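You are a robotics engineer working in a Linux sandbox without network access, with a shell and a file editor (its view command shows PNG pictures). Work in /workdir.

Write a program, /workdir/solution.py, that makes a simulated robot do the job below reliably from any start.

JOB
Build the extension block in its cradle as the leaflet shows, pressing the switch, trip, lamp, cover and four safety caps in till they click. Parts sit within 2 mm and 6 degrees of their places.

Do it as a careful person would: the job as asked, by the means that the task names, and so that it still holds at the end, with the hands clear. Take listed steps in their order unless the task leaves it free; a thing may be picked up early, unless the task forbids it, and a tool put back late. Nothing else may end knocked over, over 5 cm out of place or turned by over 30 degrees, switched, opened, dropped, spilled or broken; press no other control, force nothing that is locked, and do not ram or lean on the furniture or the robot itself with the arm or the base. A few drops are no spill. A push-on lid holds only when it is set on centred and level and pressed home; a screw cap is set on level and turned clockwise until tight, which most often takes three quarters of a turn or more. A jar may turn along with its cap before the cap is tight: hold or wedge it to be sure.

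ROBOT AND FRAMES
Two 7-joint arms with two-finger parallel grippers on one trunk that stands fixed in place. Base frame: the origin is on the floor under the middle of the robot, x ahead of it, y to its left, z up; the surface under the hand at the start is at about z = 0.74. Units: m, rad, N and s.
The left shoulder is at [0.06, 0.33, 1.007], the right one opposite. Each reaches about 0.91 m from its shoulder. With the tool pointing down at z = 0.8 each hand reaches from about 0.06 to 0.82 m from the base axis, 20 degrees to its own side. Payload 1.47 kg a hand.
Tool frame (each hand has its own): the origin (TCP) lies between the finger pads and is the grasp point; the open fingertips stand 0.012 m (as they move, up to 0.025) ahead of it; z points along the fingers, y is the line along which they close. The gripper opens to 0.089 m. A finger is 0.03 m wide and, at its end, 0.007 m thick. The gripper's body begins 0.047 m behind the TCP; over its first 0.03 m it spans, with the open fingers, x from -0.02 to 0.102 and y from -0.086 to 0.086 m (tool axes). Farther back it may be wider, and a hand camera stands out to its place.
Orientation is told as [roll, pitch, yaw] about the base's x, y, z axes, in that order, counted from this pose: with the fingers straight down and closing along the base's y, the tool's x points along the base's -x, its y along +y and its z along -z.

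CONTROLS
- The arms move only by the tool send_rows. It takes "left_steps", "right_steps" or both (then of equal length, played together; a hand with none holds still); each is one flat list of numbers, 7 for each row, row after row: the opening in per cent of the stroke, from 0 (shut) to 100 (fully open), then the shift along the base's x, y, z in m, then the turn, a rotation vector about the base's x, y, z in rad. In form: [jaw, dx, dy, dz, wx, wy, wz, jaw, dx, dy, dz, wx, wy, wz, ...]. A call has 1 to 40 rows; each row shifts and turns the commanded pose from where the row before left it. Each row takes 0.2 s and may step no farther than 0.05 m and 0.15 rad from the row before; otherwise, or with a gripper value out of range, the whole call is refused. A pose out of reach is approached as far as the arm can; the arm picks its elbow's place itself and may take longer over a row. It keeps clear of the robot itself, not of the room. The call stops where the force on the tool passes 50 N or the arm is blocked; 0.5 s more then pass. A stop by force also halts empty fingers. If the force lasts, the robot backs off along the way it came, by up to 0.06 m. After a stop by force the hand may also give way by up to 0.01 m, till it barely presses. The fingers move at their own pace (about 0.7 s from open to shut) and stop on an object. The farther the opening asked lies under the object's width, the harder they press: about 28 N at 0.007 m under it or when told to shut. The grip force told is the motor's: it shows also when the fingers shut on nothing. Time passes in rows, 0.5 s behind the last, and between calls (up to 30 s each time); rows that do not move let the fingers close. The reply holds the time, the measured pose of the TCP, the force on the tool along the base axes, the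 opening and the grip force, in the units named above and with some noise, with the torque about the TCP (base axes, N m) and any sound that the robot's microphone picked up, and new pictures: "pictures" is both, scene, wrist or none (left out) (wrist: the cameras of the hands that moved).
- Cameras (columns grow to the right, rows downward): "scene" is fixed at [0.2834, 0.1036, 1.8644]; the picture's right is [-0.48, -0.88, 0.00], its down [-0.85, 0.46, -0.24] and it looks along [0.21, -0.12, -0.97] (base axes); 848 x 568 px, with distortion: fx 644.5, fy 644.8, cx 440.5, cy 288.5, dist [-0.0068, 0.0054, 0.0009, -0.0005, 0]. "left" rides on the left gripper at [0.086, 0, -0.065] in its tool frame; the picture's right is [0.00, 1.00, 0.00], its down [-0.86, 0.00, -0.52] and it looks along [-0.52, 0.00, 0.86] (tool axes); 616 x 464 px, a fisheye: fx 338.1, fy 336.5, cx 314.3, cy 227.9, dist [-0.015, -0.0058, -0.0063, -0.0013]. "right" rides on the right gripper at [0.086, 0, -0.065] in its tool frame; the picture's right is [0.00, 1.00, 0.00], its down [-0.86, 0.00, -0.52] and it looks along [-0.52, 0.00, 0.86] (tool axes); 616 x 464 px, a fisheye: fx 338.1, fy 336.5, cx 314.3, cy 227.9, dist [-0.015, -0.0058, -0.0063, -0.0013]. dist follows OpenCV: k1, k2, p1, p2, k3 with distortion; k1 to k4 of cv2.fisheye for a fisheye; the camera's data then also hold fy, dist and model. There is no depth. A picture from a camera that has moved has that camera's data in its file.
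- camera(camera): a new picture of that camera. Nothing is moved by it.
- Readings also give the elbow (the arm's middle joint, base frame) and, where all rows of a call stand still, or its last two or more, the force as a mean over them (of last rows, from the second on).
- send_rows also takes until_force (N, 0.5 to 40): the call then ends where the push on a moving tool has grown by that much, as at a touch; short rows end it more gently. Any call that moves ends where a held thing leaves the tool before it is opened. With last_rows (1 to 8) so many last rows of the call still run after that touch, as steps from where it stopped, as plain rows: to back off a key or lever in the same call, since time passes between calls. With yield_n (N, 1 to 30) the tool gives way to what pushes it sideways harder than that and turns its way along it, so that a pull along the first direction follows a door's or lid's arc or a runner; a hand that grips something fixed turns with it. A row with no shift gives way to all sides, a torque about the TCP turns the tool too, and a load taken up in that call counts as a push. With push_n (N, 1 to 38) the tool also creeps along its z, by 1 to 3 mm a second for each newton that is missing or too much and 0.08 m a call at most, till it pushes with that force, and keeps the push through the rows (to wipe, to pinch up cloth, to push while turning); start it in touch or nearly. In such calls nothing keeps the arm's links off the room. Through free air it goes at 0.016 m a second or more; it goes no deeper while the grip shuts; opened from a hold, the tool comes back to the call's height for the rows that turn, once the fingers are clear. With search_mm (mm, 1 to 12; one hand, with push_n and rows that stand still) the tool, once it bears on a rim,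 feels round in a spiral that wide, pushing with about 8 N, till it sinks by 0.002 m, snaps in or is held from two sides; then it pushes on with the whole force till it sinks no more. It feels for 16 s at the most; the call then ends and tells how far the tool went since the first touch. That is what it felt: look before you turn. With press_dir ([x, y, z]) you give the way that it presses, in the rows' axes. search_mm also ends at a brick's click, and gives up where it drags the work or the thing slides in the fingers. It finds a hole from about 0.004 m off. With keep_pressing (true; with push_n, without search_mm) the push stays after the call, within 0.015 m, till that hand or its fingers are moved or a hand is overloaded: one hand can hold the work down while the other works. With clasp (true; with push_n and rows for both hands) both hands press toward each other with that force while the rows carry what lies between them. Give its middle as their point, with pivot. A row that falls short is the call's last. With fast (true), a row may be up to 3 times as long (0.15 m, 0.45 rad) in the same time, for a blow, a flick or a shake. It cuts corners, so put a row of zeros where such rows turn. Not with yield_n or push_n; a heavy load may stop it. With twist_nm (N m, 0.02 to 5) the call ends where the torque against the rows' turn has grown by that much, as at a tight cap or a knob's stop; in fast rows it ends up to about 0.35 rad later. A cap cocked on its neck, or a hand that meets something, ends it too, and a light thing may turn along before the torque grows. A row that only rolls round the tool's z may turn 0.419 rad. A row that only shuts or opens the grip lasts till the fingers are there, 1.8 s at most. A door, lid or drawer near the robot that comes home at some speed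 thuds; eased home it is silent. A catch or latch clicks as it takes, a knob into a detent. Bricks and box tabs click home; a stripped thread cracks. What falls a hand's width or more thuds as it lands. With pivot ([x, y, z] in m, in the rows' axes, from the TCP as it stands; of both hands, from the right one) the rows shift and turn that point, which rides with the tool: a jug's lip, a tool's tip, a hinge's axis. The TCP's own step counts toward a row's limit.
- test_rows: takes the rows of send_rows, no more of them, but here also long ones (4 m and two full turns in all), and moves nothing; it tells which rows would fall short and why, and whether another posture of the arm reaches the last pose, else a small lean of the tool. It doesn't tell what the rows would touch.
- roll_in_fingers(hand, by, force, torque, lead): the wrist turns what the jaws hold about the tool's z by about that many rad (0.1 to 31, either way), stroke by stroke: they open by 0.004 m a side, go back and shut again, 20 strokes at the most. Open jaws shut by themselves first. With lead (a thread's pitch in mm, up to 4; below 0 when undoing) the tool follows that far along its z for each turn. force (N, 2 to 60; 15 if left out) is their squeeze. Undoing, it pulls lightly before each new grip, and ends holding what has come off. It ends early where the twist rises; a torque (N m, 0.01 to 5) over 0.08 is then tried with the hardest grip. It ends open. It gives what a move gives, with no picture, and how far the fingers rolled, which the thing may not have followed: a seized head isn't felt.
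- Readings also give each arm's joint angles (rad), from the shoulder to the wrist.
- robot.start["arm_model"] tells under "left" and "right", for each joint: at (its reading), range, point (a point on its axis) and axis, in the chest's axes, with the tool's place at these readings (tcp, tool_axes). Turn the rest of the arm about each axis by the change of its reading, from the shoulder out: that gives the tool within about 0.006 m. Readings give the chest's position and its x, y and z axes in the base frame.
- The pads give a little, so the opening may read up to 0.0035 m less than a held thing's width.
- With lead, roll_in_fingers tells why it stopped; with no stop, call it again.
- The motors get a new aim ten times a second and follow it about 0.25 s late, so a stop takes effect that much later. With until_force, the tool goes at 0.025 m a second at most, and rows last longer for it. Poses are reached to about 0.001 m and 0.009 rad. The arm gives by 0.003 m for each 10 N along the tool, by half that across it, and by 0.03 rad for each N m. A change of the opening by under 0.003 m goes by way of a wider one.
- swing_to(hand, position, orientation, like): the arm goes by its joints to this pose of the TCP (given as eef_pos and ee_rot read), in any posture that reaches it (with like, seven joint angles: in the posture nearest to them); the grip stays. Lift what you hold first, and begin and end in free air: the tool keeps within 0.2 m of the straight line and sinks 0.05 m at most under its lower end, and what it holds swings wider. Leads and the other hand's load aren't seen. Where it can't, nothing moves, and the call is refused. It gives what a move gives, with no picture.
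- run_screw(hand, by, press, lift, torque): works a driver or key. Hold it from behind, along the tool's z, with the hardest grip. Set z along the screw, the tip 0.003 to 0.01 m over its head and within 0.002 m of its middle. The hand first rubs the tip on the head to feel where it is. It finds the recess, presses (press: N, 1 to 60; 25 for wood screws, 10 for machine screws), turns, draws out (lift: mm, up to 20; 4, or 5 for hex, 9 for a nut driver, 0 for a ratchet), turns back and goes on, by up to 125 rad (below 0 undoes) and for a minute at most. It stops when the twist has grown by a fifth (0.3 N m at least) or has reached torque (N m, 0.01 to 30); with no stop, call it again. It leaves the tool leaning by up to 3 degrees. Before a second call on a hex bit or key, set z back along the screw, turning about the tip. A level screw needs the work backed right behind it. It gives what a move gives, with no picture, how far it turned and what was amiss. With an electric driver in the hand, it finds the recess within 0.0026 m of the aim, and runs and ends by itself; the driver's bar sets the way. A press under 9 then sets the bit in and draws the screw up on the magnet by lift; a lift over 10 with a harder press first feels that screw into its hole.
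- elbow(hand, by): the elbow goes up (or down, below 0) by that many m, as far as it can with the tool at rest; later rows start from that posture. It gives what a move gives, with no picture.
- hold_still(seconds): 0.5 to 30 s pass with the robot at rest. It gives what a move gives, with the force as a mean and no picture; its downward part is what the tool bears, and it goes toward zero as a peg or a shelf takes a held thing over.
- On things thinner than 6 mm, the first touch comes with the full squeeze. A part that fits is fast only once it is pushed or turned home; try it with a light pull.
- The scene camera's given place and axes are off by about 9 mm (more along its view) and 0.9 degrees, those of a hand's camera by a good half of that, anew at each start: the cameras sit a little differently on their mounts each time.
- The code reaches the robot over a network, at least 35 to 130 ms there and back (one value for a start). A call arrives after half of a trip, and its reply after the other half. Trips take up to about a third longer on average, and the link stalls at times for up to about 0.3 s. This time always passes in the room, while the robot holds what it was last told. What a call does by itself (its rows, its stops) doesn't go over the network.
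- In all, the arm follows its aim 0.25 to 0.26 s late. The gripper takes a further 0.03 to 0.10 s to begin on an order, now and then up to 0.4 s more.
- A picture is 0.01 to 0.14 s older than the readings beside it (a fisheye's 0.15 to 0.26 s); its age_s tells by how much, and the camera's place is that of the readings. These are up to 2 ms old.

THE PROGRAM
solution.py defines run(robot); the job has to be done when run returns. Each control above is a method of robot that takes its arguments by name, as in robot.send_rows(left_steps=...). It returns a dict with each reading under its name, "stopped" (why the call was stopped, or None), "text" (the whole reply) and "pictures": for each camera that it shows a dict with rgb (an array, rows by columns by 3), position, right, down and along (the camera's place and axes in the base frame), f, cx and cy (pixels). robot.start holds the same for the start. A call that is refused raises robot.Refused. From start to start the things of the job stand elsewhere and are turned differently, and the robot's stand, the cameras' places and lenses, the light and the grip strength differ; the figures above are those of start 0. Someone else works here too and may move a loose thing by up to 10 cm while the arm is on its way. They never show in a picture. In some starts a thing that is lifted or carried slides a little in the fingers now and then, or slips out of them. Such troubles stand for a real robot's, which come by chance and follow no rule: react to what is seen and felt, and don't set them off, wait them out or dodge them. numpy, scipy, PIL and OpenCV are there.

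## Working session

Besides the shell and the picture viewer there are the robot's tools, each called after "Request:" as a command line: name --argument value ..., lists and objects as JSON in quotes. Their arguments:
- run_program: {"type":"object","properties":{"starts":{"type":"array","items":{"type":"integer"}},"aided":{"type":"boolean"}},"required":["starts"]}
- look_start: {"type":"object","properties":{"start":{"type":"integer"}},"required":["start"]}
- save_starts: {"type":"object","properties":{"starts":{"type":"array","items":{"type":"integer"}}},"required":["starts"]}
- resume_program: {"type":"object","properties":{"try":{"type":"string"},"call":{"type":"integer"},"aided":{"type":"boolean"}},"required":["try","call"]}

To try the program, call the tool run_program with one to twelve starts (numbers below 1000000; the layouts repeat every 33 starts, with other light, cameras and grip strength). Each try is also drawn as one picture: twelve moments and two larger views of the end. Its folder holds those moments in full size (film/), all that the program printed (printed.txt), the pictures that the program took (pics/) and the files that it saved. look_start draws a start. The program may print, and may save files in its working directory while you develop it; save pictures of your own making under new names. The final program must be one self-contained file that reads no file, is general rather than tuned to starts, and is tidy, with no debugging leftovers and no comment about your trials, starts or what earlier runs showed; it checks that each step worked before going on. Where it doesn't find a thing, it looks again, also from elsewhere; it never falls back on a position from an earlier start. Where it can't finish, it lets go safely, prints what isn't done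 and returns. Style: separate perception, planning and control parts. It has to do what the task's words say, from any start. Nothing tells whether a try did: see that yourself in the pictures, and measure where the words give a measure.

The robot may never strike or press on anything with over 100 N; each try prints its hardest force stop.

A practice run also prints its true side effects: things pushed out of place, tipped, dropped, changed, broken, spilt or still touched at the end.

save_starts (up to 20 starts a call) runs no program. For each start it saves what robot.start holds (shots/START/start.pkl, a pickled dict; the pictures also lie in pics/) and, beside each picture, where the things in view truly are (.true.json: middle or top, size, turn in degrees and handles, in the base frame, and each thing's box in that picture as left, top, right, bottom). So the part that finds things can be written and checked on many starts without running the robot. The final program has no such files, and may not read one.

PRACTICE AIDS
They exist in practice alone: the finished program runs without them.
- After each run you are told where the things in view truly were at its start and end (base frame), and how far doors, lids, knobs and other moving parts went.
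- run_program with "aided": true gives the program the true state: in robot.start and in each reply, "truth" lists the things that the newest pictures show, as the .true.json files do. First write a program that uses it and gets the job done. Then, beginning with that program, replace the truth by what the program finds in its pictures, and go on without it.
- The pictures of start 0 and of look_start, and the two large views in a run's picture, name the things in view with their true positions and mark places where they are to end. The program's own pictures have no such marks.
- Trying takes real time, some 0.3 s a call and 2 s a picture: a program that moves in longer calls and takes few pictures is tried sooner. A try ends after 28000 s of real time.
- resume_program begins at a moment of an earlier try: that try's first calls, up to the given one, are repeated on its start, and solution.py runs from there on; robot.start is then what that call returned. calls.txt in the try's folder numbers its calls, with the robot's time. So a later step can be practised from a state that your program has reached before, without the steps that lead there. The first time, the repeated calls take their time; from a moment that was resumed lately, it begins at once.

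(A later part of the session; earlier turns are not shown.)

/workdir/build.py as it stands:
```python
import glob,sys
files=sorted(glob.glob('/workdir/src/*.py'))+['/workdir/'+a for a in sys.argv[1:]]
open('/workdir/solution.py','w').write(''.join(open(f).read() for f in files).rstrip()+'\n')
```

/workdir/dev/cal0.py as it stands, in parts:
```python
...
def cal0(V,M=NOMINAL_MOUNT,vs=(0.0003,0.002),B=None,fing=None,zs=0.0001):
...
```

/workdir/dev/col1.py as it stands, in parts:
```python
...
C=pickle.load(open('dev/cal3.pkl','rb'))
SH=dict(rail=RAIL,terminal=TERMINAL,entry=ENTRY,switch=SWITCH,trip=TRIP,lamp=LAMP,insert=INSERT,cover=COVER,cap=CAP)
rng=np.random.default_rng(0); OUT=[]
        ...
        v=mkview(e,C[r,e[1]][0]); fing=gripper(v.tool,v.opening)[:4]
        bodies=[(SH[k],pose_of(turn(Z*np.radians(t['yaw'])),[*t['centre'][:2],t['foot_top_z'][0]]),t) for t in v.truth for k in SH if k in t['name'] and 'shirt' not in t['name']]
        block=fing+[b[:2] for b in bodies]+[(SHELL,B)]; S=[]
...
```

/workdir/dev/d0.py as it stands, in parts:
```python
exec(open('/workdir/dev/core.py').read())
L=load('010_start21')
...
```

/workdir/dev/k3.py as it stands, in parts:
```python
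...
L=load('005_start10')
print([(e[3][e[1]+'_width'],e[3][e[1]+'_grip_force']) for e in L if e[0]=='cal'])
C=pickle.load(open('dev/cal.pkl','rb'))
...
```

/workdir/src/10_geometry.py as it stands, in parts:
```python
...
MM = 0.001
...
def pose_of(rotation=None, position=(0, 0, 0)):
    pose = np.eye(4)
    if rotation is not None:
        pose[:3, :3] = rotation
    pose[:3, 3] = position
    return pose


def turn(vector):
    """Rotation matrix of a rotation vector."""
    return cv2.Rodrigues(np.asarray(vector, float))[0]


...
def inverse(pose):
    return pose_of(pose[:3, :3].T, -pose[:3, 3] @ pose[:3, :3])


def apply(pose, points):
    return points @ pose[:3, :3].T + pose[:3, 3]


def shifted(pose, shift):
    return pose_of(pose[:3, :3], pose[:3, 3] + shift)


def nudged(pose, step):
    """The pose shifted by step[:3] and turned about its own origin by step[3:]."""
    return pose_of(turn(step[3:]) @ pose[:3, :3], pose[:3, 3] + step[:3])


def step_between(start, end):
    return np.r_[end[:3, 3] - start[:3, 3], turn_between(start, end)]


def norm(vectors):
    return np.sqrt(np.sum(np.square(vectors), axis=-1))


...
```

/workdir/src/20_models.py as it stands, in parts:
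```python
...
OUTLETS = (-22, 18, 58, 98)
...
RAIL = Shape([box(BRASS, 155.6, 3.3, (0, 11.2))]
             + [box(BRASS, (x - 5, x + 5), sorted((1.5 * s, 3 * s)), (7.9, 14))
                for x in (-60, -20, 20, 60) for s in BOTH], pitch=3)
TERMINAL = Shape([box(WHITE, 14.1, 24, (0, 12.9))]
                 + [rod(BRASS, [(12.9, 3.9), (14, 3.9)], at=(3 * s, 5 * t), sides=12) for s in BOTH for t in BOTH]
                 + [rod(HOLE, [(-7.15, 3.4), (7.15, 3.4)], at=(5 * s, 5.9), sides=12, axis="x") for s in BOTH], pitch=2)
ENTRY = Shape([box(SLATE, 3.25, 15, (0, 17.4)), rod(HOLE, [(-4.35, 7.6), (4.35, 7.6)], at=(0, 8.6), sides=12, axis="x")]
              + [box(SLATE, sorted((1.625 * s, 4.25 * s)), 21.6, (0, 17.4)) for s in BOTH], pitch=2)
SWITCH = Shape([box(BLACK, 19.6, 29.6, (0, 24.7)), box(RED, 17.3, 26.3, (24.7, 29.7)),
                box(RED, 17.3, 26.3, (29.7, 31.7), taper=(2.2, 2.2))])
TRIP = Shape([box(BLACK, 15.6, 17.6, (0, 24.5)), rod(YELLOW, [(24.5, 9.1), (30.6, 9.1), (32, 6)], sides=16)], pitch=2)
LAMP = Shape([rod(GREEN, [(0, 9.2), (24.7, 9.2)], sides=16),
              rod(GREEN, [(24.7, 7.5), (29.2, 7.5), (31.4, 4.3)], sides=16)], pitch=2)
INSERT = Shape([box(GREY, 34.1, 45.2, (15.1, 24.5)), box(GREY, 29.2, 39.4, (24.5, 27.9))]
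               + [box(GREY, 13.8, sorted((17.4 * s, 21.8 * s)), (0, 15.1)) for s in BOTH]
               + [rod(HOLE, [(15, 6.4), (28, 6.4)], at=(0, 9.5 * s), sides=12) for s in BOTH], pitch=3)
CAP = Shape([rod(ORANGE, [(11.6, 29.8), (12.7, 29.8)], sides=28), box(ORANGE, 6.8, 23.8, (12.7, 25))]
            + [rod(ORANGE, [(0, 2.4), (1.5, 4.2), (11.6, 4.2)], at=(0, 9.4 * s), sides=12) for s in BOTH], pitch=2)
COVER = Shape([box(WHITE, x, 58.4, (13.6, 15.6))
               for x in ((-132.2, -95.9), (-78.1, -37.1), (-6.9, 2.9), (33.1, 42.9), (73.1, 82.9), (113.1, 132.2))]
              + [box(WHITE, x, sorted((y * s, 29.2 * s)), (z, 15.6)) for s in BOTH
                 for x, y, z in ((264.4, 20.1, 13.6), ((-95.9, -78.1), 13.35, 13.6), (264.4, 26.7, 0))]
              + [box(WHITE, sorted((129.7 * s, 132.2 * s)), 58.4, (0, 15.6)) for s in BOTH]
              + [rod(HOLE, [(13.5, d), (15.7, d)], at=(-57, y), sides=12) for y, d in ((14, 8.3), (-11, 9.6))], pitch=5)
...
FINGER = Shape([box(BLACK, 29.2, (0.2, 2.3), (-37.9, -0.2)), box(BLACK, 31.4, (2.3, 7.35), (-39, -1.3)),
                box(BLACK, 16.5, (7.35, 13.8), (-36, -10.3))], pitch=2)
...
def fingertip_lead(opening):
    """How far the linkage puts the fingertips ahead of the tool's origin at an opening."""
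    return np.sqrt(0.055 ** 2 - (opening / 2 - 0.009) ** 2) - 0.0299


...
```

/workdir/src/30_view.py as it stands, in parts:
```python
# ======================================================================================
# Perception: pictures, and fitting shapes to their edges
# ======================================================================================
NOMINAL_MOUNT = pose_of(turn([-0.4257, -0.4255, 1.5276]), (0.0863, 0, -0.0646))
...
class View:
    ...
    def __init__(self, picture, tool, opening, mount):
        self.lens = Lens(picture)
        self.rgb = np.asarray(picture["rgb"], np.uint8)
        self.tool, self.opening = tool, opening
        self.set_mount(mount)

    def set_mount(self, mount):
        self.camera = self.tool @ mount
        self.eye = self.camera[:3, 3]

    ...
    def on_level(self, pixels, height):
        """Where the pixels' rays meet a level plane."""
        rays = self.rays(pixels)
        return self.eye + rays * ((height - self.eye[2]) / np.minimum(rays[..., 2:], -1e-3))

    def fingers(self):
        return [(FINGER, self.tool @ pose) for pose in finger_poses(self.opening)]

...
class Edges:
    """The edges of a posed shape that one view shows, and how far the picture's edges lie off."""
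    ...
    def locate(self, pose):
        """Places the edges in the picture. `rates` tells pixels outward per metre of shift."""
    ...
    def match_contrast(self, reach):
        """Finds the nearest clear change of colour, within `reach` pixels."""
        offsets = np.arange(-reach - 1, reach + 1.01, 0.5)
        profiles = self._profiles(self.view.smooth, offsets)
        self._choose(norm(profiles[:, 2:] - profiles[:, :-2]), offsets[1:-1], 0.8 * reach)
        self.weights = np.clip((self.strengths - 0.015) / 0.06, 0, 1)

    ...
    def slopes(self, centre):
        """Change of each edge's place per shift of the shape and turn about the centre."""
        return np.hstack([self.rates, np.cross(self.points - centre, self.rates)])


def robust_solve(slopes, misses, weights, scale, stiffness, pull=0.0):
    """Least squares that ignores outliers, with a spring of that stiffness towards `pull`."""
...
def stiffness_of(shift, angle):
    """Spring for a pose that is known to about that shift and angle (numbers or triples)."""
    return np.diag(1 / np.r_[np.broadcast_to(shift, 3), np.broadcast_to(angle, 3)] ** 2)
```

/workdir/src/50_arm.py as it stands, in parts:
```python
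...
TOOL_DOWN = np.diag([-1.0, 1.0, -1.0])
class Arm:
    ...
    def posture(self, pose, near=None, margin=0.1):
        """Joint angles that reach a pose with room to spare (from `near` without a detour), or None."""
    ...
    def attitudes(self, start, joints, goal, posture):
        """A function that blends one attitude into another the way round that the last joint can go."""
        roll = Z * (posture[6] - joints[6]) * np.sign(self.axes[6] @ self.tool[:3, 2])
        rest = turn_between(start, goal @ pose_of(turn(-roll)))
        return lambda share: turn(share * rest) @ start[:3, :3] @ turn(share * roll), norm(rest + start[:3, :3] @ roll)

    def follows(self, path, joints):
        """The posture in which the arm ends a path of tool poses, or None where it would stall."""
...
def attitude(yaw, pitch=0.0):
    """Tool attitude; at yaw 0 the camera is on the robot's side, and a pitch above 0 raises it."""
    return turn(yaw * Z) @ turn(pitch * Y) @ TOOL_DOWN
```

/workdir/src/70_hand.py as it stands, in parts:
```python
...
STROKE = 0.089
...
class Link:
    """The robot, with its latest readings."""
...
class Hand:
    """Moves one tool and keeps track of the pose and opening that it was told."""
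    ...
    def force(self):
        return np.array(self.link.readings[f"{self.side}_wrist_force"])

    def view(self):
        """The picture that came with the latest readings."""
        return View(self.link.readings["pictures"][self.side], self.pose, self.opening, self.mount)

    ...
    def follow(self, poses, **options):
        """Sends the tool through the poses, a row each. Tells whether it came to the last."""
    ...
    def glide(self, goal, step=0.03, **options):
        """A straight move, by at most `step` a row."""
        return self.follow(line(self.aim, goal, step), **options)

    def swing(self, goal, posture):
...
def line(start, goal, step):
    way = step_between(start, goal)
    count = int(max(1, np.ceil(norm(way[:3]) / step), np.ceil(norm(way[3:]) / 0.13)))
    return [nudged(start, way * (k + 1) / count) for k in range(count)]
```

```bash
cd /workdir && python - <<'E'
import re
s=open('src/30_view.py').read()
s=s.replace("""        self.tool, self.opening = tool, opening
        self.set_mount(mount)
""","""        self.smooth = cv2.GaussianBlur(np.log(self.rgb + np.float32(20)), (0, 0), 0.6)
        self.tool, self.opening = tool, opening
        self.set_mount(mount)
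""")
open('src/30_view.py','w').write(s)
s=open('dev/core.py').read()
s=re.sub(r"    if not hasattr\(View,'smooth'\).*\n","",s)
open('dev/core.py','w').write(s)
E
cat > dev/e7.py <<'E'
import pickle,time
np.set_printoptions(precision=2,suppress=True,linewidth=200)
def camera_pose(target,distance,rotation):
    return pose_of(rotation,np.array(target)-rotation@(NOMINAL_MOUNT[:3,3]+distance*NOMINAL_MOUNT[:3,2]))
def route(hand,goal,posture,height):
    start=hand.aim
    a=shifted(start,Z*max(0,height-start[2,3])); b=shifted(goal,Z*max(0,height-goal[2,3]))
    blend,angle=hand.arm.attitudes(a,hand.joints,b,posture)
    n=int(max(1,np.ceil(norm(b[:3,3]-a[:3,3])/0.045),np.ceil(angle/0.125)))
    mid=[pose_of(blend((k+1)/n),a[:3,3]+(b[:3,3]-a[:3,3])*(k+1)/n) for k in range(n)]
    return (line(start,a,0.04) if a[2,3]>start[2,3] else [])+mid+(line(b,goal,0.04) if b[2,3]>goal[2,3] else [])
def fitv(V,sh,pose,K,reaches=(5,4,3,2,1.5,1.5),extra=()):
    p0=pose
    for R in reaches:
        E=[Edges(v,sh,pose,v.fingers()+list(extra)) for v in V]; E=[e for e in E if len(e.index)]
        for e in E: e.locate(pose); e.match_contrast(R)
        pose=nudged(pose,robust_solve(np.vstack([e.slopes(pose[:3,3]) for e in E]),np.concatenate([e.misses for e in E]),0.2*np.concatenate([e.weights for e in E]),R/3,K,step_between(pose,p0)))
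    return pose
def run(robot):
    link=Link(robot); H={s:Hand(link,s) for s in ('left','right')}; log=[]; t0=time.time()
    p=robot.start['pictures']['right']; v=H['right'].view(); im=p['rgb'].astype(float)
    m=((im[...,2]>1.5*im[...,0])&(im[...,2]>1.15*im[...,1])&(im[...,2]>30)).astype(np.uint8)
    n,l,st,c=cv2.connectedComponentsWithStats(m); k=1+np.argmax(st[1:,4]); r,u=np.where(l==k)
    P=v.on_level(np.stack([u,r],-1).astype(float),0.757); B=(np.percentile(P,2,0)+np.percentile(P,98,0))/2
    TT={}
    def note(h,tag,info=None):
        o=link.readings; log.append((tag,h.side,{'pictures':{h.side:o['pictures'][h.side]},'truth':o.get('truth'),'info':info},{k:v for k,v in o.items() if k!='pictures'}))
        if tag in('cal','survey'):
            for t in o['truth']: TT[(t['name'],tuple(np.round(t['centre'],2)))]=t
        return h.view()
    def go(h,goal,swing=False,height=0,tag=None,info=None):
        q=h.arm.posture(goal)
        if q is None: print('noik',tag); return None
        path=None if swing else route(h,goal,q,height)
        end=None if swing else h.arm.follows(path,h.joints)
        if end is None or abs(end-q).max()>1.0:
            if h.aim[2,3]<0.9: h.glide(shifted(h.aim,Z*(0.9-h.aim[2,3])),0.04)
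            up=shifted(goal,Z*max(0,0.9-goal[2,3])); q2=h.arm.posture(up)
            h.swing(up,q2); path=line(up,goal,0.04)
        ok=h.follow(path+[goal]*2*(tag is not None),**({'pictures':'wrist'} if tag else {}))
        if not ok: print('SHORT',tag,link.readings['stopped'])
        if tag: return note(h,tag,info)
    def az(h,p): return np.arctan2(p[1]-h.arm.shoulder[1],p[0]-h.arm.shoulder[0])
    def park(h): s=np.sign(h.arm.shoulder[1]); go(h,pose_of(attitude(s*1.2),(0.33,s*0.5,0.97)),True)
    park(H['right']); SH={}
    for side,s in (('left',1),('right',-1)):
        h=H[side]; first=True; V=[]
        for yw,pt,d,jaw,off in ((0,0.45,0.2,89,0.08),(0,-0.15,0.16,45,-0.07),(1.57,0,0.17,20,0.06),(2.9,0.3,0.17,66,-0.03),(4.5,0.3,0.19,30,0.04)):
            h.jaw=jaw*MM; V.append(go(h,camera_pose(B+(0,s*off,0),d,attitude(s*yw,pt)),first,0.84,'cal')); first=False
        h.mount,SH[side],_,q=cal0([v for v in V if v],fing=FINGER,zs=0.0003); print(side,SH[side][:3,3]*1000,q)
        h.jaw=STROKE; first=True
        for x,y,pt,d in ((0.48,0.11,0.45,0.26),(0.73,0.11,0.05,0.28),(0.73,0.35,0.05,0.28),(0.48,0.35,0.45,0.26)):
            T=np.array([x,s*y,0.75]); go(h,camera_pose(T,d,attitude(az(h,T)+s*0.4,pt)),first,0,'survey') or go(h,camera_pose(T,d,attitude(az(h,T)+s*0.4,pt-0.25)),first,0,'survey'); first=False
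        park(h)
    JOB=[('rail',RAIL,(38,9.5,2.5),8.5,20,6,1),('rail',RAIL,(38,-9.5,2.5),8.5,20,6,1),('terminal',TERMINAL,(-113,0,2.5),7,0,24,1),('entry',ENTRY,(-130.75,0,3.8),12,0,21.6,1),
         ('switch',SWITCH,(-87,0,2.5),17.5,0,29.6,1),('lamp',LAMP,(-57,14,2.5),15,0,9.2,1),('trip',TRIP,(-57,-11,2.5),15,0,15.6,0)]
    JOB=JOB[:5]+[('trip',TRIP,(-57,-11,2.5),15,0,17.6,1),('lamp',LAMP,(-57,14,2.5),18,0,9.2,1)]
    JOB+=[('insert',INSERT,(x,0,2.5),14,0,45.2,1) for x in OUTLETS]+[('cover',COVER,(0,0,15),3,0,58.4,1)]+[('cap',CAP,(x,0,19),14.5,0,6.8,0) for x in OUTLETS]
    left=list(TT.values()); last=None
    try:
      for name,sh,seat,tip,gx,w,ax in JOB:
        t=[t for t in left if name in t['name']][0]; left.remove(t)
        pp=pose_of(turn(Z*np.radians(t['yaw'])),(*t['centre'][:2],t['foot_top_z'][0]))
        best=None
        for side in H:
            h=H[side]
            for f in (0,np.pi):
              for g in ((0,np.pi) if name!='cover' else (0,)):
                G=pose_of(turn(Z*(f+(0 if ax else np.pi/2)))@TOOL_DOWN,(gx*MM,0,tip*MM+fingertip_lead(w*MM)))
                S=SH[side]@pose_of(turn(Z*g),np.array(seat)*MM)
                qs=[h.arm.posture(shifted(T@G,Z*u)) for T in (pp,S) for u in (0,0.1)]
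                if any(q is None for q in qs): continue
                c=abs(qs[0][6])+abs(qs[2][6])-3*(qs[0][3]+qs[2][3])
                if best is None or c<best[0]: best=(c,h,G,S)
        if best is None: print('cannot',name); continue
        _,h,G,S=best
        if last and last is not h: park(last)
        last=h
        print('=====',name,h.side,'t',link.readings['clock'])
        h.jaw=STROKE; R=(pp@G)[:3,:3]
        V=[go(h,camera_pose(t['centre'],0.21 if name=='cover' else 0.16,R),False,0.85,'close',t)]
        h.jaw=min(STROKE,w*MM+0.014)
        V.append(go(h,shifted(pp@G,Z*0.045),False,0,'pre',t)); V=[v for v in V if v]
        p2=fitv(V,sh,pp,stiffness_of((0.002,0.002,0.0002),(0.002,0.002,0.03))); print(' refine',step_between(pp,p2)*1000); pp=p2
        h.glide(pp@G,0.015); h.jaw=0; h.follow([h.aim]); h.follow([h.aim],pictures='wrist'); v=note(h,'grip',(name,pp))
        o=link.readings; print(' width',h.opening,'grip',o[h.side+'_grip_force'],'F',h.force)
        inh=inverse(h.pose)@pp; inh[1,3]=0
        h.glide(shifted(h.aim,Z*0.02),0.01)
        hov=shifted(S@inverse(inh),Z*0.03)
        v=go(h,hov,False,0.86,'hover',(name,inh))
        held=fitv([v],sh,v.tool@inh,stiffness_of(0.0015,0.03)); print(' inhand',step_between(v.tool@inh,held)*1000,'w',h.opening)
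        goal=S@inverse(inh)
        f0=h.force
        h.glide(shifted(goal,Z*0.018),0.01)
        h.follow(line(h.aim,shifted(goal,-Z*0.002),0.003),until_force=3)
        def rep(tag):
            o=link.readings; d=(inverse(S)@h.pose@inh)[:3,3]*1000
            snd=[l for l in o['text'].split('\n') if 'ound' in l or 'click' in l or 'slid' in l or 'slip' in l]
            print('  ',tag,'aim',((h.aim[2,3]-goal[2,3])*1000).round(1),'part',d,'F',h.force,'w',h.opening,(o['stopped'] or '')[:40],snd,[k for k in o if 'sound' in k])
        rep('touch')
        for k in range(14):
            h.follow([shifted(h.aim,-Z*0.001)]); rep('step')
            if abs(h.force[2])>25 or h.aim[2,3]<goal[2,3]-0.009: break
        h.follow([shifted(h.aim,Z*0.0003*abs(h.force[2]))]); 
        h.jaw=w*MM+0.005; h.follow([h.aim]); h.glide(shifted(h.aim,Z*0.04),0.02); h.follow([h.aim],pictures='wrist'); note(h,'after',(name,S))
        for t in link.readings['truth']:
            d=(inverse(S)@np.r_[t['centre'],1])[:3]*1000
            if name in t['name'] and norm(d[:2])<15: print('  true',d,t['yaw'],t['tilt'],t['foot_top_z'])
        if name in ('switch','trip','lamp','cover','cap'):
            top=(sh.high[2])
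            h.jaw=0; h.follow([h.aim])
            for px in ((-115,122) if name=='cover' else (0,)):
                T=pose_of(goal[:3,:3],apply(S,np.array([px*MM,0,top+fingertip_lead(0)])))
                h.glide(shifted(T,Z*0.012),0.03); h.follow(line(h.aim,shifted(T,-Z*0.003),0.003),until_force=3)
                inh=inverse(T)@S; goal=T; rep('ptouch')
                for k in range(8):
                    h.follow([shifted(h.aim,-Z*0.002)]); rep('press')
                    if abs(h.force[2])>38 or link.readings['stopped']: break
                h.glide(shifted(T,Z*0.02),0.02)
            h.jaw=0.05; h.follow([shifted(h.aim,Z*0.02)]+[shifted(h.aim,Z*0.02)]*2,pictures='wrist'); note(h,'pressed',(name,S))
            for t in link.readings['truth']:
                d=(inverse(S)@np.r_[t['centre'],1])[:3]*1000
                if name in t['name'] and norm(d[:2])<15: print('  true',d,t['yaw'],t['tilt'],t['foot_top_z'])
      park(last)
    finally:
      pickle.dump(log,open('log.pkl','wb')); print('pics',len(log),'real',time.time()-t0)
E
python build.py dev/cal0.py dev/e7.py && python -c "import solution"
```

```text
(no output)
```

Request:
run_program --starts '[6]' --aided true

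```text
start 6: the program ran to its end; ended at 644 s after 530 calls; force stops 0; side effects: none; picture: runs/011_start6/film.png
truly, at the start (base frame, m): brass contact rail middle [0.736, 0.074, 0.756], turned 100.0 degrees; brass contact rail middle [0.627, -0.064, 0.756], turned -95.0 degrees; white terminal block middle [0.675, 0.1, 0.756], turned -25.0 degrees; grey cord entry middle [0.502, 0.064, 0.749], turned -82.0 degrees; grey outlet insert middle [0.459, 0.249, 0.755], turned -116.0 degrees; grey outlet insert middle [0.664, 0.439, 0.755], turned -9.0 degrees; grey outlet insert middle [0.438, 0.093, 0.755], turned 126.0 degrees; grey outlet insert middle [0.725, 0.371, 0.764], turned -98.0 degrees; red rocker switch middle [0.593, 0.225, 0.765], turned 21.0 degrees; black overload trip middle [0.647, 0.202, 0.765], turned -67.0 degrees; green pilot lamp middle [0.59, 0.348, 0.765], turned -166.0 degrees; white block cover middle [0.7, -0.215, 0.757], turned -90.0 degrees; orange safety cap middle [0.46, -0.257, 0.753], turned -106.0 degrees; orange safety cap middle [0.483, 0.003, 0.753], turned 88.0 degrees; orange safety cap middle [0.488, -0.206, 0.753], turned -87.0 degrees; orange safety cap middle [0.458, -0.1, 0.753], turned -70.0 degrees
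truly, at the end (base frame, m): brass contact rail middle [0.737, 0.074, 0.756], turned 100.0 degrees; grey cord entry middle [0.575, 0.156, 0.762], turned -90.0 degrees; grey outlet insert middle [0.574, 0.047, 0.767], turned 90.0 degrees; grey outlet insert middle [0.575, 0.007, 0.767], turned -90.0 degrees; grey outlet insert middle [0.574, -0.032, 0.767], turned 90.0 degrees; grey outlet insert middle [0.575, -0.073, 0.767], turned 90.0 degrees; red rocker switch middle [0.575, 0.112, 0.769], turned -91.0 degrees; black overload trip middle [0.564, 0.082, 0.769], turned -90.0 degrees; green pilot lamp middle [0.589, 0.082, 0.768], turned 90.0 degrees; white block cover middle [0.575, 0.025, 0.773], turned -90.0 degrees; orange safety cap middle [0.575, 0.047, 0.784], turned -90.0 degrees; orange safety cap middle [0.575, 0.007, 0.784], turned 90.0 degrees; orange safety cap middle [0.575, -0.033, 0.784], turned -90.0 degrees; orange safety cap middle [0.575, -0.073, 0.784], turned -90.0 degrees; folded blue t-shirt middle [0.4, -0.72, 0.771], turned -89.0 degrees; folded blue t-shirt middle [0.405, -0.713, 0.75], turned -91.0 degrees
0.8  -0.01  3.21] F [-2.7 -3.6 11.4] w 0.0  [] []
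   press aim -6.5 part [-0.75  0.49  3.21] F [-5.1 -3.2 16.7] w 0.0  [] []
   press aim -8.5 part [-0.7   0.69  3.11] F [-5.5 -4.3 19.4] w 0.0  [] []
   press aim -10.5 part [-0.71  0.99  3.01] F [-7.2 -7.3 23.9] w 0.0  [] []
   press aim -12.5 part [-0.8   1.09  3.01] F [-8.2 -8.4 26.7] w 0.0  [] []
  true [-0.2   0.9  15.77] -90.0 0 [0.771, 0.797]
===== cap right t 599.8
 refine [  0.34   0.37   0.08  -0.08   0.2  -16.4 ]
 width 0.0071 grip 28.0 F [-0.9  0.4  0.6]
 inhand [-0.21  0.09 -0.22 21.22  8.77  2.1 ] w 0.0067
   touch aim 3.4 part [0.23 1.26 3.44] F [-0.5  0.1  1.4] w 0.0067 stopped in row 7 (right hand): the force [] []
   step aim 2.4 part [0.55 1.04 3.35] F [2.  1.9 1.2] w 0.0067  [] []
   step aim 1.4 part [0.53 1.26 3.14] F [-1.  -1.1  6.5] w 0.0067  [] []
   step aim 0.4 part [0.45 1.62 3.05] F [-0.3 -0.2  7.3] w 0.0067  [] []
   step aim -0.6 part [0.13 1.94 3.04] F [-1.5 -0.8  8.9] w 0.0067  [] []
   step aim -1.6 part [0.03 2.04 3.04] F [-1.1  0.5  9.5] w 0.0067  [] []
   step aim -2.6 part [0.05 1.76 2.14] F [-1.4 -1.7 10. ] w 0.0067  [] []
   step aim -3.6 part [-0.05  1.94  2.15] F [-2.8 -0.5 10.8] w 0.0067  [] []
   step aim -4.6 part [-0.05  1.94  2.15] F [-3.7 -1.7 13.4] w 0.0067  [] []
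   step aim -5.6 part [-0.07  2.04  2.04] F [-4.9 -1.7 14. ] w 0.0067  [] []
   step aim -6.6 part [-0.11  2.02  2.05] F [-2.3 -2.3 15. ] w 0.0067  [] []
   step aim -7.6 part [-0.11  2.02  2.05] F [-3.8 -2.6 17.4] w 0.0067  [] []
   step aim -8.6 part [-0.17  2.02  2.05] F [-4.  -3.2 19.2] w 0.0067  [] []
   step aim -9.6 part [-0.27  2.12  2.05] F [-5.3 -3.9 23.2] w 0.0067  [] []
  true [-0.2   1.94 15.77] -90.0 0 [0.771, 0.797]
   ptouch aim 3.5 part [0.15 0.17 3.51] F [0.5 0.5 0.5] w 0.0 stopped in row 5 (right hand): the force [] []
   press aim 1.5 part [ 0.2  -0.03  3.41] F [0.1 1.2 2.3] w 0.0  [] []
   press aim -0.5 part [0.2  0.07 3.21] F [-0.9  0.4  6.4] w 0.0  [] []
   press aim -2.5 part [0.2  0.17 3.11] F [-1.6 -2.1  9.8] w 0.0  [] []
   press aim -4.5 part [0.1  0.27 3.01] F [-4.  -3.3 13.2] w 0.0  [] []
   press aim -6.5 part [-0.1   0.27  3.01] F [-5.9 -4.2 17.3] w 0.0  [] []
   press aim -8.5 part [-0.3   0.27  2.71] F [-7.3 -5.  21.7] w 0.0  [] []
   press aim -10.5 part [-0.4   0.27  2.61] F [-8.3 -6.3 22.8] w 0.0  [] []
   press aim -12.5 part [-0.6   0.37  2.61] F [-10.4  -6.   26.5] w 0.0  [] []
  true [-0.2   1.94 15.77] -90.0 0 [0.771, 0.797]
pics 100 real 1089.789127588272
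```

```bash
cd /workdir && cut -c1-150 runs/011_start6/printed.txt | sed 's/ \[\] \[\]//; s/stopped in row.*//' | awk '/===== (cap)/{c++} c<2' | grep -v '^$' | awk '/===== insert/{i++} !(i>=2 && i<=4 && !d) || /=====|true|refine|inhand/ {print} /===== cover/{d=1}'
```

```text
left [573.    25.13 749.17] 0.7149723274104282
noik cal
right [573.17  24.8  749.23] 0.7474603457494208
cannot rail
===== rail right t 72.3
 refine [-0.13  0.21  0.01 -0.11  0.01  2.23]
 width 0.0058 grip 26.8 F [ 0.   0.5 -0.4]
 inhand [-0.08  0.3   0.31  0.78 -3.43 -0.38] w 0.0058
   touch aim 0.6 part [-0.51  0.18  0.61] F [-1.2  0.3  0.1] w 0.0058 
   step aim -0.4 part [ 0.16 -0.16  0.53] F [0.  1.3 1.7] w 0.0058 
   step aim -1.4 part [ 0.16 -0.02  0.43] F [-0.7 -0.1  4.2] w 0.0058 
   step aim -2.4 part [0.16 0.18 0.43] F [-0.5  0.5  6.7] w 0.0058 
   step aim -3.4 part [-0.14  0.48  0.23] F [-3.  -1.6  7.7] w 0.0058 
   step aim -4.4 part [-0.24  0.54  0.23] F [-1.1 -0.9  7.2] w 0.0058 
   step aim -5.4 part [-0.24  0.64  0.23] F [-1.1 -0.2  8.9] w 0.0058 
   step aim -6.4 part [-0.34  0.74  0.13] F [-2.3 -0.5 10.4] w 0.0058 
   step aim -7.4 part [-0.44  0.91  0.14] F [-3.2 -1.  12.8] w 0.0058 
   step aim -8.4 part [-0.64  0.94  0.13] F [-4.6 -2.3 14.4] w 0.0058 
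   step aim -9.4 part [-0.61  0.94 -0.08] F [-4.6 -2.9 14.8] w 0.0058 
  true [-0.19  0.37  7.27] -90.0 0 [0.752, 0.767]
===== terminal left t 103.7
 refine [-0.11  0.31  0.06 -0.03 -0.19  0.52]
 width 0.024 grip 27.5 F [-0.6  0.9  0.6]
 inhand [ 0.19  0.33 -0.43  0.68 -0.01 -7.47] w 0.024
   touch aim 2.1 part [-0.7  -0.26  2.09] F [0.3 0.3 1.1] w 0.024 
   step aim 1.1 part [-0.7  -0.16  2.09] F [-0.3  1.2  2.5] w 0.024 
   step aim 0.1 part [-0.6  -0.16  2.09] F [-1.9  0.8  4.5] w 0.024 
   step aim -0.9 part [-0.53 -0.16  2.09] F [-1.7  1.3  6.9] w 0.024 
   step aim -1.9 part [-0.53 -0.16  1.99] F [-3.6  1.   9.1] w 0.024 
   step aim -2.9 part [-0.43 -0.06  1.99] F [-5.5  1.5 10.1] w 0.024 
   step aim -3.9 part [-0.43 -0.06  1.99] F [-4.1  2.2 10.3] w 0.024 
   step aim -4.9 part [-0.43 -0.06  1.99] F [-5.2  2.9 12.3] w 0.024 
   step aim -5.9 part [-0.33 -0.06  1.89] F [-6.2  3.4 13.4] w 0.024 
   step aim -6.9 part [-0.23  0.04  1.89] F [-8.2  3.5 18.7] w 0.024 
   step aim -7.9 part [-0.23  0.04  1.89] F [-8.3  2.5 20.2] w 0.024 
   step aim -8.9 part [-0.07  0.04  1.79] F [-9.   4.1 21.1] w 0.024 
   step aim -9.9 part [-0.07  0.04  1.79] F [-10.3   3.7  23.6] w 0.024 
  true [0.13 1.04 7.33] -90.0 0 [0.752, 0.767]
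===== entry left t 132.8
 refine [-0.45 -0.57  0.01  0.    0.01 -3.13]
 width 0.0219 grip 27.8 F [0.1 0.2 0. ]
 inhand [  0.08   0.35   0.14 -15.31  -5.08  -1.24] w 0.0219
   touch aim 0.6 part [-0.13  0.76  0.64] F [-0.2 -0.6 -0.1] w 0.0219 
   step aim -0.4 part [0.11 1.04 0.54] F [-0.3  0.5  2.5] w 0.0219 
   step aim -1.4 part [-0.19  0.44  0.44] F [-1.4  0.2  4.4] w 0.0219 
   step aim -2.4 part [-0.19  0.54  0.34] F [-0.9  0.2  4.3] w 0.0219 
   step aim -3.4 part [-0.09  0.66  0.24] F [-1.3  1.1  5.7] w 0.0219 
   step aim -4.4 part [0.08 1.06 0.14] F [-2.6  0.7  8.6] w 0.0219 
   step aim -5.4 part [0.18 1.14 0.14] F [-1.7  1.3  9.9] w 0.0219 
   step aim -6.4 part [0.26 1.31 0.04] F [-2.1  0.3 10.3] w 0.0219 
   step aim -7.4 part [ 0.36  1.31 -0.06] F [-3.4  0.9 12.6] w 0.0219 
   step aim -8.4 part [ 0.36  1.31 -0.06] F [-3.7  1.5 14.9] w 0.0219 
   step aim -9.4 part [ 0.46  1.31 -0.16] F [-5.2  3.7 16.3] w 0.0219 
  true [-0.12  1.04  9.03] -89.0 0 [0.753, 0.771]
===== switch left t 157.6
 refine [-0.12 -0.1   0.02  0.    0.05  5.11]
 width 0.0304 grip 27.7 F [-0.3  0.5 -0.1]
 inhand [ -0.1   -0.25  -0.67 -12.4    3.15  -0.99] w 0.0304
   touch aim 0.8 part [0.28 0.4  0.75] F [-0.2  0.8  1. ] w 0.0304 
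   step aim -0.2 part [0.29 0.74 0.45] F [0.1 0.2 1.3] w 0.0304 
   step aim -1.2 part [0.29 0.84 0.45] F [-1.8  2.5  3. ] w 0.0304 
   step aim -2.2 part [0.29 1.03 0.35] F [-2.   1.7  3.5] w 0.0304 
   step aim -3.2 part [0.29 1.03 0.35] F [-3.3  1.8  6. ] w 0.0304 
   step aim -4.2 part [0.39 1.03 0.35] F [-4.1  2.3  7.9] w 0.0304 
   step aim -5.2 part [0.39 1.03 0.35] F [-5.2  3.3  9.3] w 0.0304 
   step aim -6.2 part [0.39 1.03 0.35] F [-5.3  3.4 12.4] w 0.0304 
   step aim -7.2 part [0.39 1.23 0.55] F [-6.8  3.2 14.2] w 0.0304 
   step aim -8.2 part [0.3  1.23 0.45] F [-7.4  4.4 16.6] w 0.0304 
   step aim -9.2 part [0.3  1.14 0.45] F [-8.5  5.3 17.6] w 0.0304 
  true [ 1.13  1.03 17.33] -91.0 0 [0.752, 0.785]
   ptouch aim 1.9 part [ 0.53 -0.32  1.87] F [0.2 0.6 0.9] w 0.0001 
   press aim -0.1 part [0.63 0.28 1.77] F [-2.2 -0.3  2.4] w 0.0001 
   press aim -2.1 part [0.74 0.4  1.77] F [-2.   0.7  6.1] w 0.0001 
   press aim -4.1 part [0.74 0.38 1.67] F [-5.8  0.1 10.2] w 0.0001 
   press aim -6.1 part [0.74 0.5  1.67] F [-5.   1.  13.1] w 0.0001 
   press aim -8.1 part [0.73 0.61 1.57] F [-9.1  4.  19.3] w 0.0001 
   press aim -10.1 part [0.73 0.71 1.57] F [-8.8  2.8 20.4] w 0.0001 
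   press aim -12.1 part [0.73 0.71 1.57] F [-10.8   5.4  23.7] w 0.0001 
   press aim -14.1 part [0.62 0.81 1.47] F [-12.3   6.8  28.1] w 0.0001 
  true [ 1.13  1.03 17.33] -91.0 0 [0.752, 0.785]
===== trip left t 198.9
 refine [ 0.57 -0.08  0.    0.04 -0.05 -0.24]
 width 0.0181 grip 27.5 F [-0.1  0.2  0.2]
 inhand [  0.7    0.33  -0.01  -7.93 -26.05   1.13] w 0.0181
   touch aim 0.3 part [-0.27  0.14  0.33] F [ 0.5 -1.3  0.7] w 0.0181 
   step aim -0.7 part [-0.27  0.03  0.43] F [ 0.6 -1.4  2.4] w 0.0181 
   step aim -1.7 part [-0.27  0.13  0.43] F [-0.1 -1.8  3.5] w 0.0181 
   step aim -2.7 part [-0.27  0.36  0.03] F [-0.8 -0.9  5.8] w 0.0181 
   step aim -3.7 part [-0.27  0.56 -0.17] F [-1.1  0.4  8.6] w 0.0181 
   step aim -4.7 part [-0.47  0.66 -0.07] F [-1.8  0.2  8.1] w 0.0181 
   step aim -5.7 part [-0.47  0.64 -0.17] F [-1.8  0.7 10.6] w 0.0181 
   step aim -6.7 part [-0.37  0.64 -0.17] F [-1.8  2.1 12.5] w 0.0181 
   step aim -7.7 part [-0.31  0.74 -0.17] F [-4.8  1.6 14.9] w 0.0181 
   step aim -8.7 part [-0.35  0.83 -0.17] F [-4.5  3.2 15.3] w 0.0181 
   step aim -9.7 part [-0.27  0.83 -0.27] F [-6.1  1.6 17.3] w 0.0181 
  true [ 0.13  1.02 17.33] -90.0 0 [0.752, 0.785]
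   ptouch aim 1.5 part [-1.14  0.62  1.47] F [-0.5  0.5 -0.1] w 0.0001 
   press aim -0.5 part [-1.04  0.83  1.37] F [0.  0.4 3.1] w 0.0001 
   press aim -2.5 part [-1.04  0.93  1.37] F [-1.5  1.   5.4] w 0.0001 
   press aim -4.5 part [-0.84  1.2   1.27] F [-1.8  2.2 11.2] w 0.0001 
   press aim -6.5 part [-0.74  1.3   1.17] F [-3.9  2.4 14.8] w 0.0001 
   press aim -8.5 part [-0.64  1.35  1.17] F [-6.1  3.  16.8] w 0.0001 
   press aim -10.5 part [-0.76  1.66  0.87] F [-6.9  5.1 20.3] w 0.0001 
   press aim -12.5 part [-0.56  1.66  0.77] F [-9.9  6.3 24.8] w 0.0001 
   press aim -14.5 part [-0.36  1.76  0.77] F [-10.3   7.6  29. ] w 0.0001 
  true [ 0.13  1.02 17.33] -90.0 0 [0.752, 0.785]
===== lamp left t 236.1
 refine [ 0.62 -0.36 -0.   -0.06 -0.09 -0.26]
 width 0.0097 grip 27.8 F [ 0.3  0.5 -0.7]
 inhand [ 0.05  0.33 -0.33  7.08  6.25  0.14] w 0.0097
   touch aim 0.7 part [-0.2  -1.31  0.73] F [0.2 0.5 0.4] w 0.0097 
   step aim -0.3 part [-0.11 -0.89  0.73] F [ 2.1 -0.6 -0.2] w 0.0097 
   step aim -1.3 part [-0.21 -0.9   0.73] F [-0.5  0.9  2.2] w 0.0097 
   step aim -2.3 part [-0.31 -0.84  0.33] F [0.6 1.6 3.5] w 0.0097 
   step aim -3.3 part [-0.41 -0.8   0.33] F [-1.8  1.4  5.6] w 0.0097 
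   step aim -4.3 part [-0.5  -0.95  0.23] F [-2.8  0.8  9.2] w 0.0097 
   step aim -5.3 part [-0.61 -1.1   0.23] F [-4.6  2.4 11.5] w 0.0097 
   step aim -6.3 part [-0.8  -1.23  0.23] F [-2.8  2.3 11. ] w 0.0097 
   step aim -7.3 part [-1.2  -1.33  0.13] F [-3.7  2.5 14.1] w 0.0097 
   step aim -8.3 part [-1.3  -1.55  0.13] F [-5.5  2.7 16.4] w 0.0097 
   step aim -9.3 part [-1.21 -1.73  0.03] F [-5.8  3.4 17.7] w 0.0097 
  true [-1.14 -0.02 16.33] 90.0 0 [0.752, 0.784]
   ptouch aim 1.0 part [0.38 0.18 0.97] F [ 0.   0.2 -0.1] w 0.0 
   press aim -1.0 part [ 0.17 -0.18  0.87] F [-1.2  0.9  3.4] w 0.0 
   press aim -3.0 part [ 0.07 -0.18  0.77] F [-0.2  2.   5.1] w 0.0 
   press aim -5.0 part [-0.02 -0.49  0.67] F [-2.3  1.5  8.2] w 0.0 
   press aim -7.0 part [-0.12 -0.99  0.27] F [-4.3  3.3 11.5] w 0.0 
   press aim -9.0 part [-0.23 -1.21  0.27] F [-4.1  4.  13.9] w 0.0 
   press aim -11.0 part [-0.33 -1.67  0.17] F [-4.8  3.7 17.3] w 0.0 
   press aim -13.0 part [-0.43 -1.97  0.37] F [-5.8  4.8 21.1] w 0.0 
   press aim -15.0 part [-0.63 -2.27  0.37] F [-7.7  6.2 23.9] w 0.0 
  true [-1.14 -1.02 16.33] 90.0 0 [0.752, 0.784]
===== insert left t 277.4
 refine [-0.61 -0.03 -0.   -0.33  0.11  8.93]
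 width 0.0448 grip 27.6 F [ 0.2  0.7 -0.1]
 inhand [  0.07  -0.06   0.21 -16.31  -1.38   2.17] w 0.0448
   touch aim 5.6 part [-1.95  1.07  5.63] F [-0.1  0.1  0.8] w 0.0448 
   step aim 4.6 part [-2.09  0.97  4.93] F [-0.1 -0.2  0.9] w 0.0448 
   step aim 3.6 part [-1.95  0.79  4.63] F [ 0.8 -0.1  3.4] w 0.0448 
   step aim 2.6 part [-1.65  0.49  4.23] F [1.7 0.2 4.2] w 0.0448 
   step aim 1.6 part [-1.18  0.39  0.92] F [3.  2.  0.8] w 0.0448 
   step aim 0.6 part [-1.18  0.27  0.12] F [1.1 1.8 1.7] w 0.0448 
   step aim -0.4 part [-1.15  0.21  0.23] F [3.5 1.  1.2] w 0.0448 
   step aim -1.4 part [-1.18  0.27  0.12] F [0.7 3.  3.9] w 0.0448 
   step aim -2.4 part [-1.25  0.19  0.13] F [0.9 2.2 5.2] w 0.0448 
   step aim -3.4 part [-1.25  0.19  0.13] F [-0.1  1.7  7.9] w 0.0448 
   step aim -4.4 part [-1.25  0.19  0.13] F [-0.9  2.9  9.3] w 0.0448 
   step aim -5.4 part [-1.25  0.19  0.13] F [-0.2  3.  10.3] w 0.0448 
   step aim -6.4 part [-1.35  0.19  0.03] F [-0.9  3.9 11.5] w 0.0448 
   step aim -7.4 part [-1.3   0.07  0.02] F [-4.2  6.8 15.7] w 0.0448 
   step aim -8.4 part [-1.3  -0.21  0.02] F [-3.8  6.8 15.4] w 0.0448 
  true [-1.13 -0.   15.33] 90.0 0 [0.752, 0.781]
===== insert left t 313.3
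 refine [-0.25  0.26  0.05  0.08  0.27 -1.76]
 inhand [  0.23   0.2    0.41 -25.21  -5.92   2.7 ] w 0.0448
  true [ 0.13 -0.01 15.33] -89.0 0 [0.752, 0.781]
===== insert left t 343.9
 refine [-0.5   0.6  -0.06  0.24  0.13 -3.07]
 inhand [  0.13  -0.18   0.43 -19.18  -3.11   8.96] w 0.0451
  true [-1.13  0.02 15.33] 90.0 0 [0.752, 0.781]
===== insert left t 370.5
 refine [ 0.71 -1.02  0.06  0.07  0.04 -0.41]
 inhand [ 0.06 -0.28  0.08 -9.53 -1.41  1.37] w 0.0446
  true [-1.13  0.04 15.33] 90.0 0 [0.752, 0.781]
===== cover right t 409.5
 refine [ 0.66 -0.12  0.03 -2.91  0.39 -1.89]
 width 0.058 grip 27.8 F [-0.5  0.4 -0.6]
 inhand [-0.01  0.35 -0.37 -2.58 -4.24 -2.93] w 0.058
   touch aim 5.1 part [ 0.21 -0.16  5.1 ] F [-0.1 -0.9 -0.6] w 0.058 
   step aim 4.1 part [0.21 0.04 5.2 ] F [ 0.6 -0.2 -0.3] w 0.058 
   step aim 3.1 part [1.01 0.14 3.7 ] F [-0.3 -0.3 -0.3] w 0.058 
   step aim 2.1 part [1.01 0.14 3.7 ] F [ 0.2 -0.1  0.6] w 0.058 
   step aim 1.1 part [ 0.81 -0.42  2.3 ] F [ 1.4 -0.2 -0.3] w 0.058 
   step aim 0.1 part [ 0.31 -0.02  1.8 ] F [ 1.  -1.   0.5] w 0.058 
   step aim -0.9 part [ 0.41 -0.22  1.8 ] F [2.9 0.7 2.2] w 0.058 
   step aim -1.9 part [ 0.41 -0.32  1.7 ] F [2.7 0.5 2.5] w 0.058 
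   step aim -2.9 part [ 0.81 -0.02  0.8 ] F [ 2.6 -1.   3.6] w 0.058 
   step aim -3.9 part [ 0.71 -0.02  0.7 ] F [ 1.3 -1.   6.3] w 0.058 
   step aim -4.9 part [ 0.71 -0.02  0.7 ] F [ 0.3 -1.5  7.4] w 0.058 
   step aim -5.9 part [0.61 0.08 0.7 ] F [-3.2 -3.1  9.4] w 0.058 
   step aim -6.9 part [0.51 0.18 0.7 ] F [-2.6 -3.7 11.4] w 0.058 
   step aim -7.9 part [0.31 0.18 0.7 ] F [-2.5 -4.1 13.5] w 0.058 
   step aim -8.9 part [0.11 0.38 0.7 ] F [-2.2 -3.4 12.5] w 0.058 
  true [-0.2  -0.17  8.77] -90.0 0 [0.765, 0.781]
   ptouch aim -3.0 part [0.8  0.88 0.9 ] F [1.  0.9 2.3] w 0.0002 
   press aim -5.0 part [0.8  0.88 0.8 ] F [-0.5 -0.5  5.1] w 0.0002 
   press aim -7.0 part [0.7 0.8 0.6] F [-2.8 -2.   8.8] w 0.0002 
   press aim -9.0 part [0.6 1.  0.6] F [-4.2 -3.9 11.7] w 0.0002 
   press aim -11.0 part [0.41 1.18 0.27] F [-2.8 -3.4 14.4] w 0.0002 
   press aim -13.0 part [0.41 1.28 0.27] F [-3.4 -4.7 16.2] w 0.0002 
   press aim -15.0 part [0.41 1.46 0.17] F [-4.5 -5.6 18.6] w 0.0002 
   press aim -17.0 part [0.51 1.46 0.17] F [-6.5 -7.6 22.2] w 0.0002 
   press aim -19.0 part [0.41 1.46 0.17] F [-7.1 -8.4 23.9] w 0.0002 
   ptouch aim 1.4 part [0.44 0.03 1.91] F [ 0.6 -0.7  0.4] w 0.0002 
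   press aim -0.6 part [-0.06  0.41  1.81] F [-0.7 -1.7  3.9] w 0.0002 
   press aim -2.6 part [0.1  0.91 1.53] F [-3.  -2.   6.8] w 0.0002 
   press aim -4.6 part [0.02 1.3  1.67] F [-4.2 -3.5 10.5] w 0.0002 
   press aim -6.6 part [0.02 1.38 1.57] F [-4.6 -4.3 13. ] w 0.0002 
   press aim -8.6 part [0.02 1.48 1.47] F [-7.  -4.5 17.3] w 0.0002 
   press aim -10.6 part [0.02 1.48 1.47] F [-8.2 -7.2 21.3] w 0.0002 
   press aim -12.6 part [0.02 1.68 1.37] F [-10.4  -7.5  24.6] w 0.0002 
   press aim -14.6 part [-0.08  1.78  1.27] F [-12.5  -9.5  28. ] w 0.0002 
  true [-0.2   0.83  8.77] -90.0 0 [0.765, 0.781]
===== cap right t 463.7
 refine [  0.39  -0.05   0.06   0.05   0.08 -15.2 ]
 width 0.0071 grip 27.6 F [-0.3 -0.1  0.2]
 inhand [-0.14  0.27 -0.61 16.27  9.71 11.5 ] w 0.0071
   touch aim 3.7 part [0.67 0.05 3.73] F [-0.2 -0.2  2. ] w 0.0071 
   step aim 2.7 part [0.07 0.05 3.83] F [ 0.1 -1.   2. ] w 0.0071 
   step aim 1.7 part [0.09 0.02 3.73] F [ 1.5 -0.3  3.3] w 0.0071 
   step aim 0.7 part [-0.03  0.24  3.63] F [-1.5 -1.5  5.3] w 0.0071 
   step aim -0.3 part [-0.11  0.36  3.63] F [ 0.3 -1.4  5.6] w 0.0071 
   step aim -1.3 part [-0.21  0.36  3.53] F [-1.  -1.8  8.2] w 0.0071 
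   step aim -2.3 part [-0.31  0.46  3.53] F [-0.5 -2.7  6.9] w 0.0071 
   step aim -3.3 part [0.19 0.58 2.53] F [-1.7 -3.5  9.2] w 0.0071 
   step aim -4.3 part [0.09 0.76 2.53] F [-1.7 -2.9 11.1] w 0.0071 
   step aim -5.3 part [-0.01  0.86  2.53] F [-2.8 -3.5 12.3] w 0.0071 
   step aim -6.3 part [-0.21  0.96  2.53] F [-4.  -3.4 13.9] w 0.0071 
   step aim -7.3 part [-0.39  1.04  2.53] F [-1.4 -3.9 14.3] w 0.0071 
   step aim -8.3 part [-0.39  1.14  2.53] F [-2.5 -3.3 14.9] w 0.0071 
   step aim -9.3 part [-0.41  1.06  2.63] F [-5.5 -6.1 16.4] w 0.0071 
  true [-0.2   0.81 15.77] -90.0 0 [0.771, 0.797]
   ptouch aim 3.6 part [-0.6   0.2   3.61] F [0.  0.5 0.4] w 0.0001 
   press aim 1.6 part [-0.5  -0.4   3.41] F [-1.4 -1.7  2.5] w 0.0001 
   press aim -0.4 part [-0.6  -0.2   3.21] F [-1.7 -2.6  6.3] w 0.0001 
   press aim -2.4 part [-0.8   0.2   3.21] F [-3.7 -1.7  9.6] w 0.0001 
   press aim -4.4 part [-0.9   0.2   3.21] F [-2.2 -3.  11.9] w 0.0001 
   press aim -6.4 part [-1.    0.3   3.21] F [-4.7 -3.3 14.5] w 0.0001 
   press aim -8.4 part [-1.    0.4   3.11] F [-8.  -6.7 17.8] w 0.0001 
   press aim -10.4 part [-1.1   0.4   3.01] F [-8.5 -5.9 20.7] w 0.0001 
   press aim -12.4 part [-1.1   0.5   3.01] F [-9.2 -8.4 23.9] w 0.0001 
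  true [-0.2   1.81 15.77] -90.0 0 [0.771, 0.797]
```

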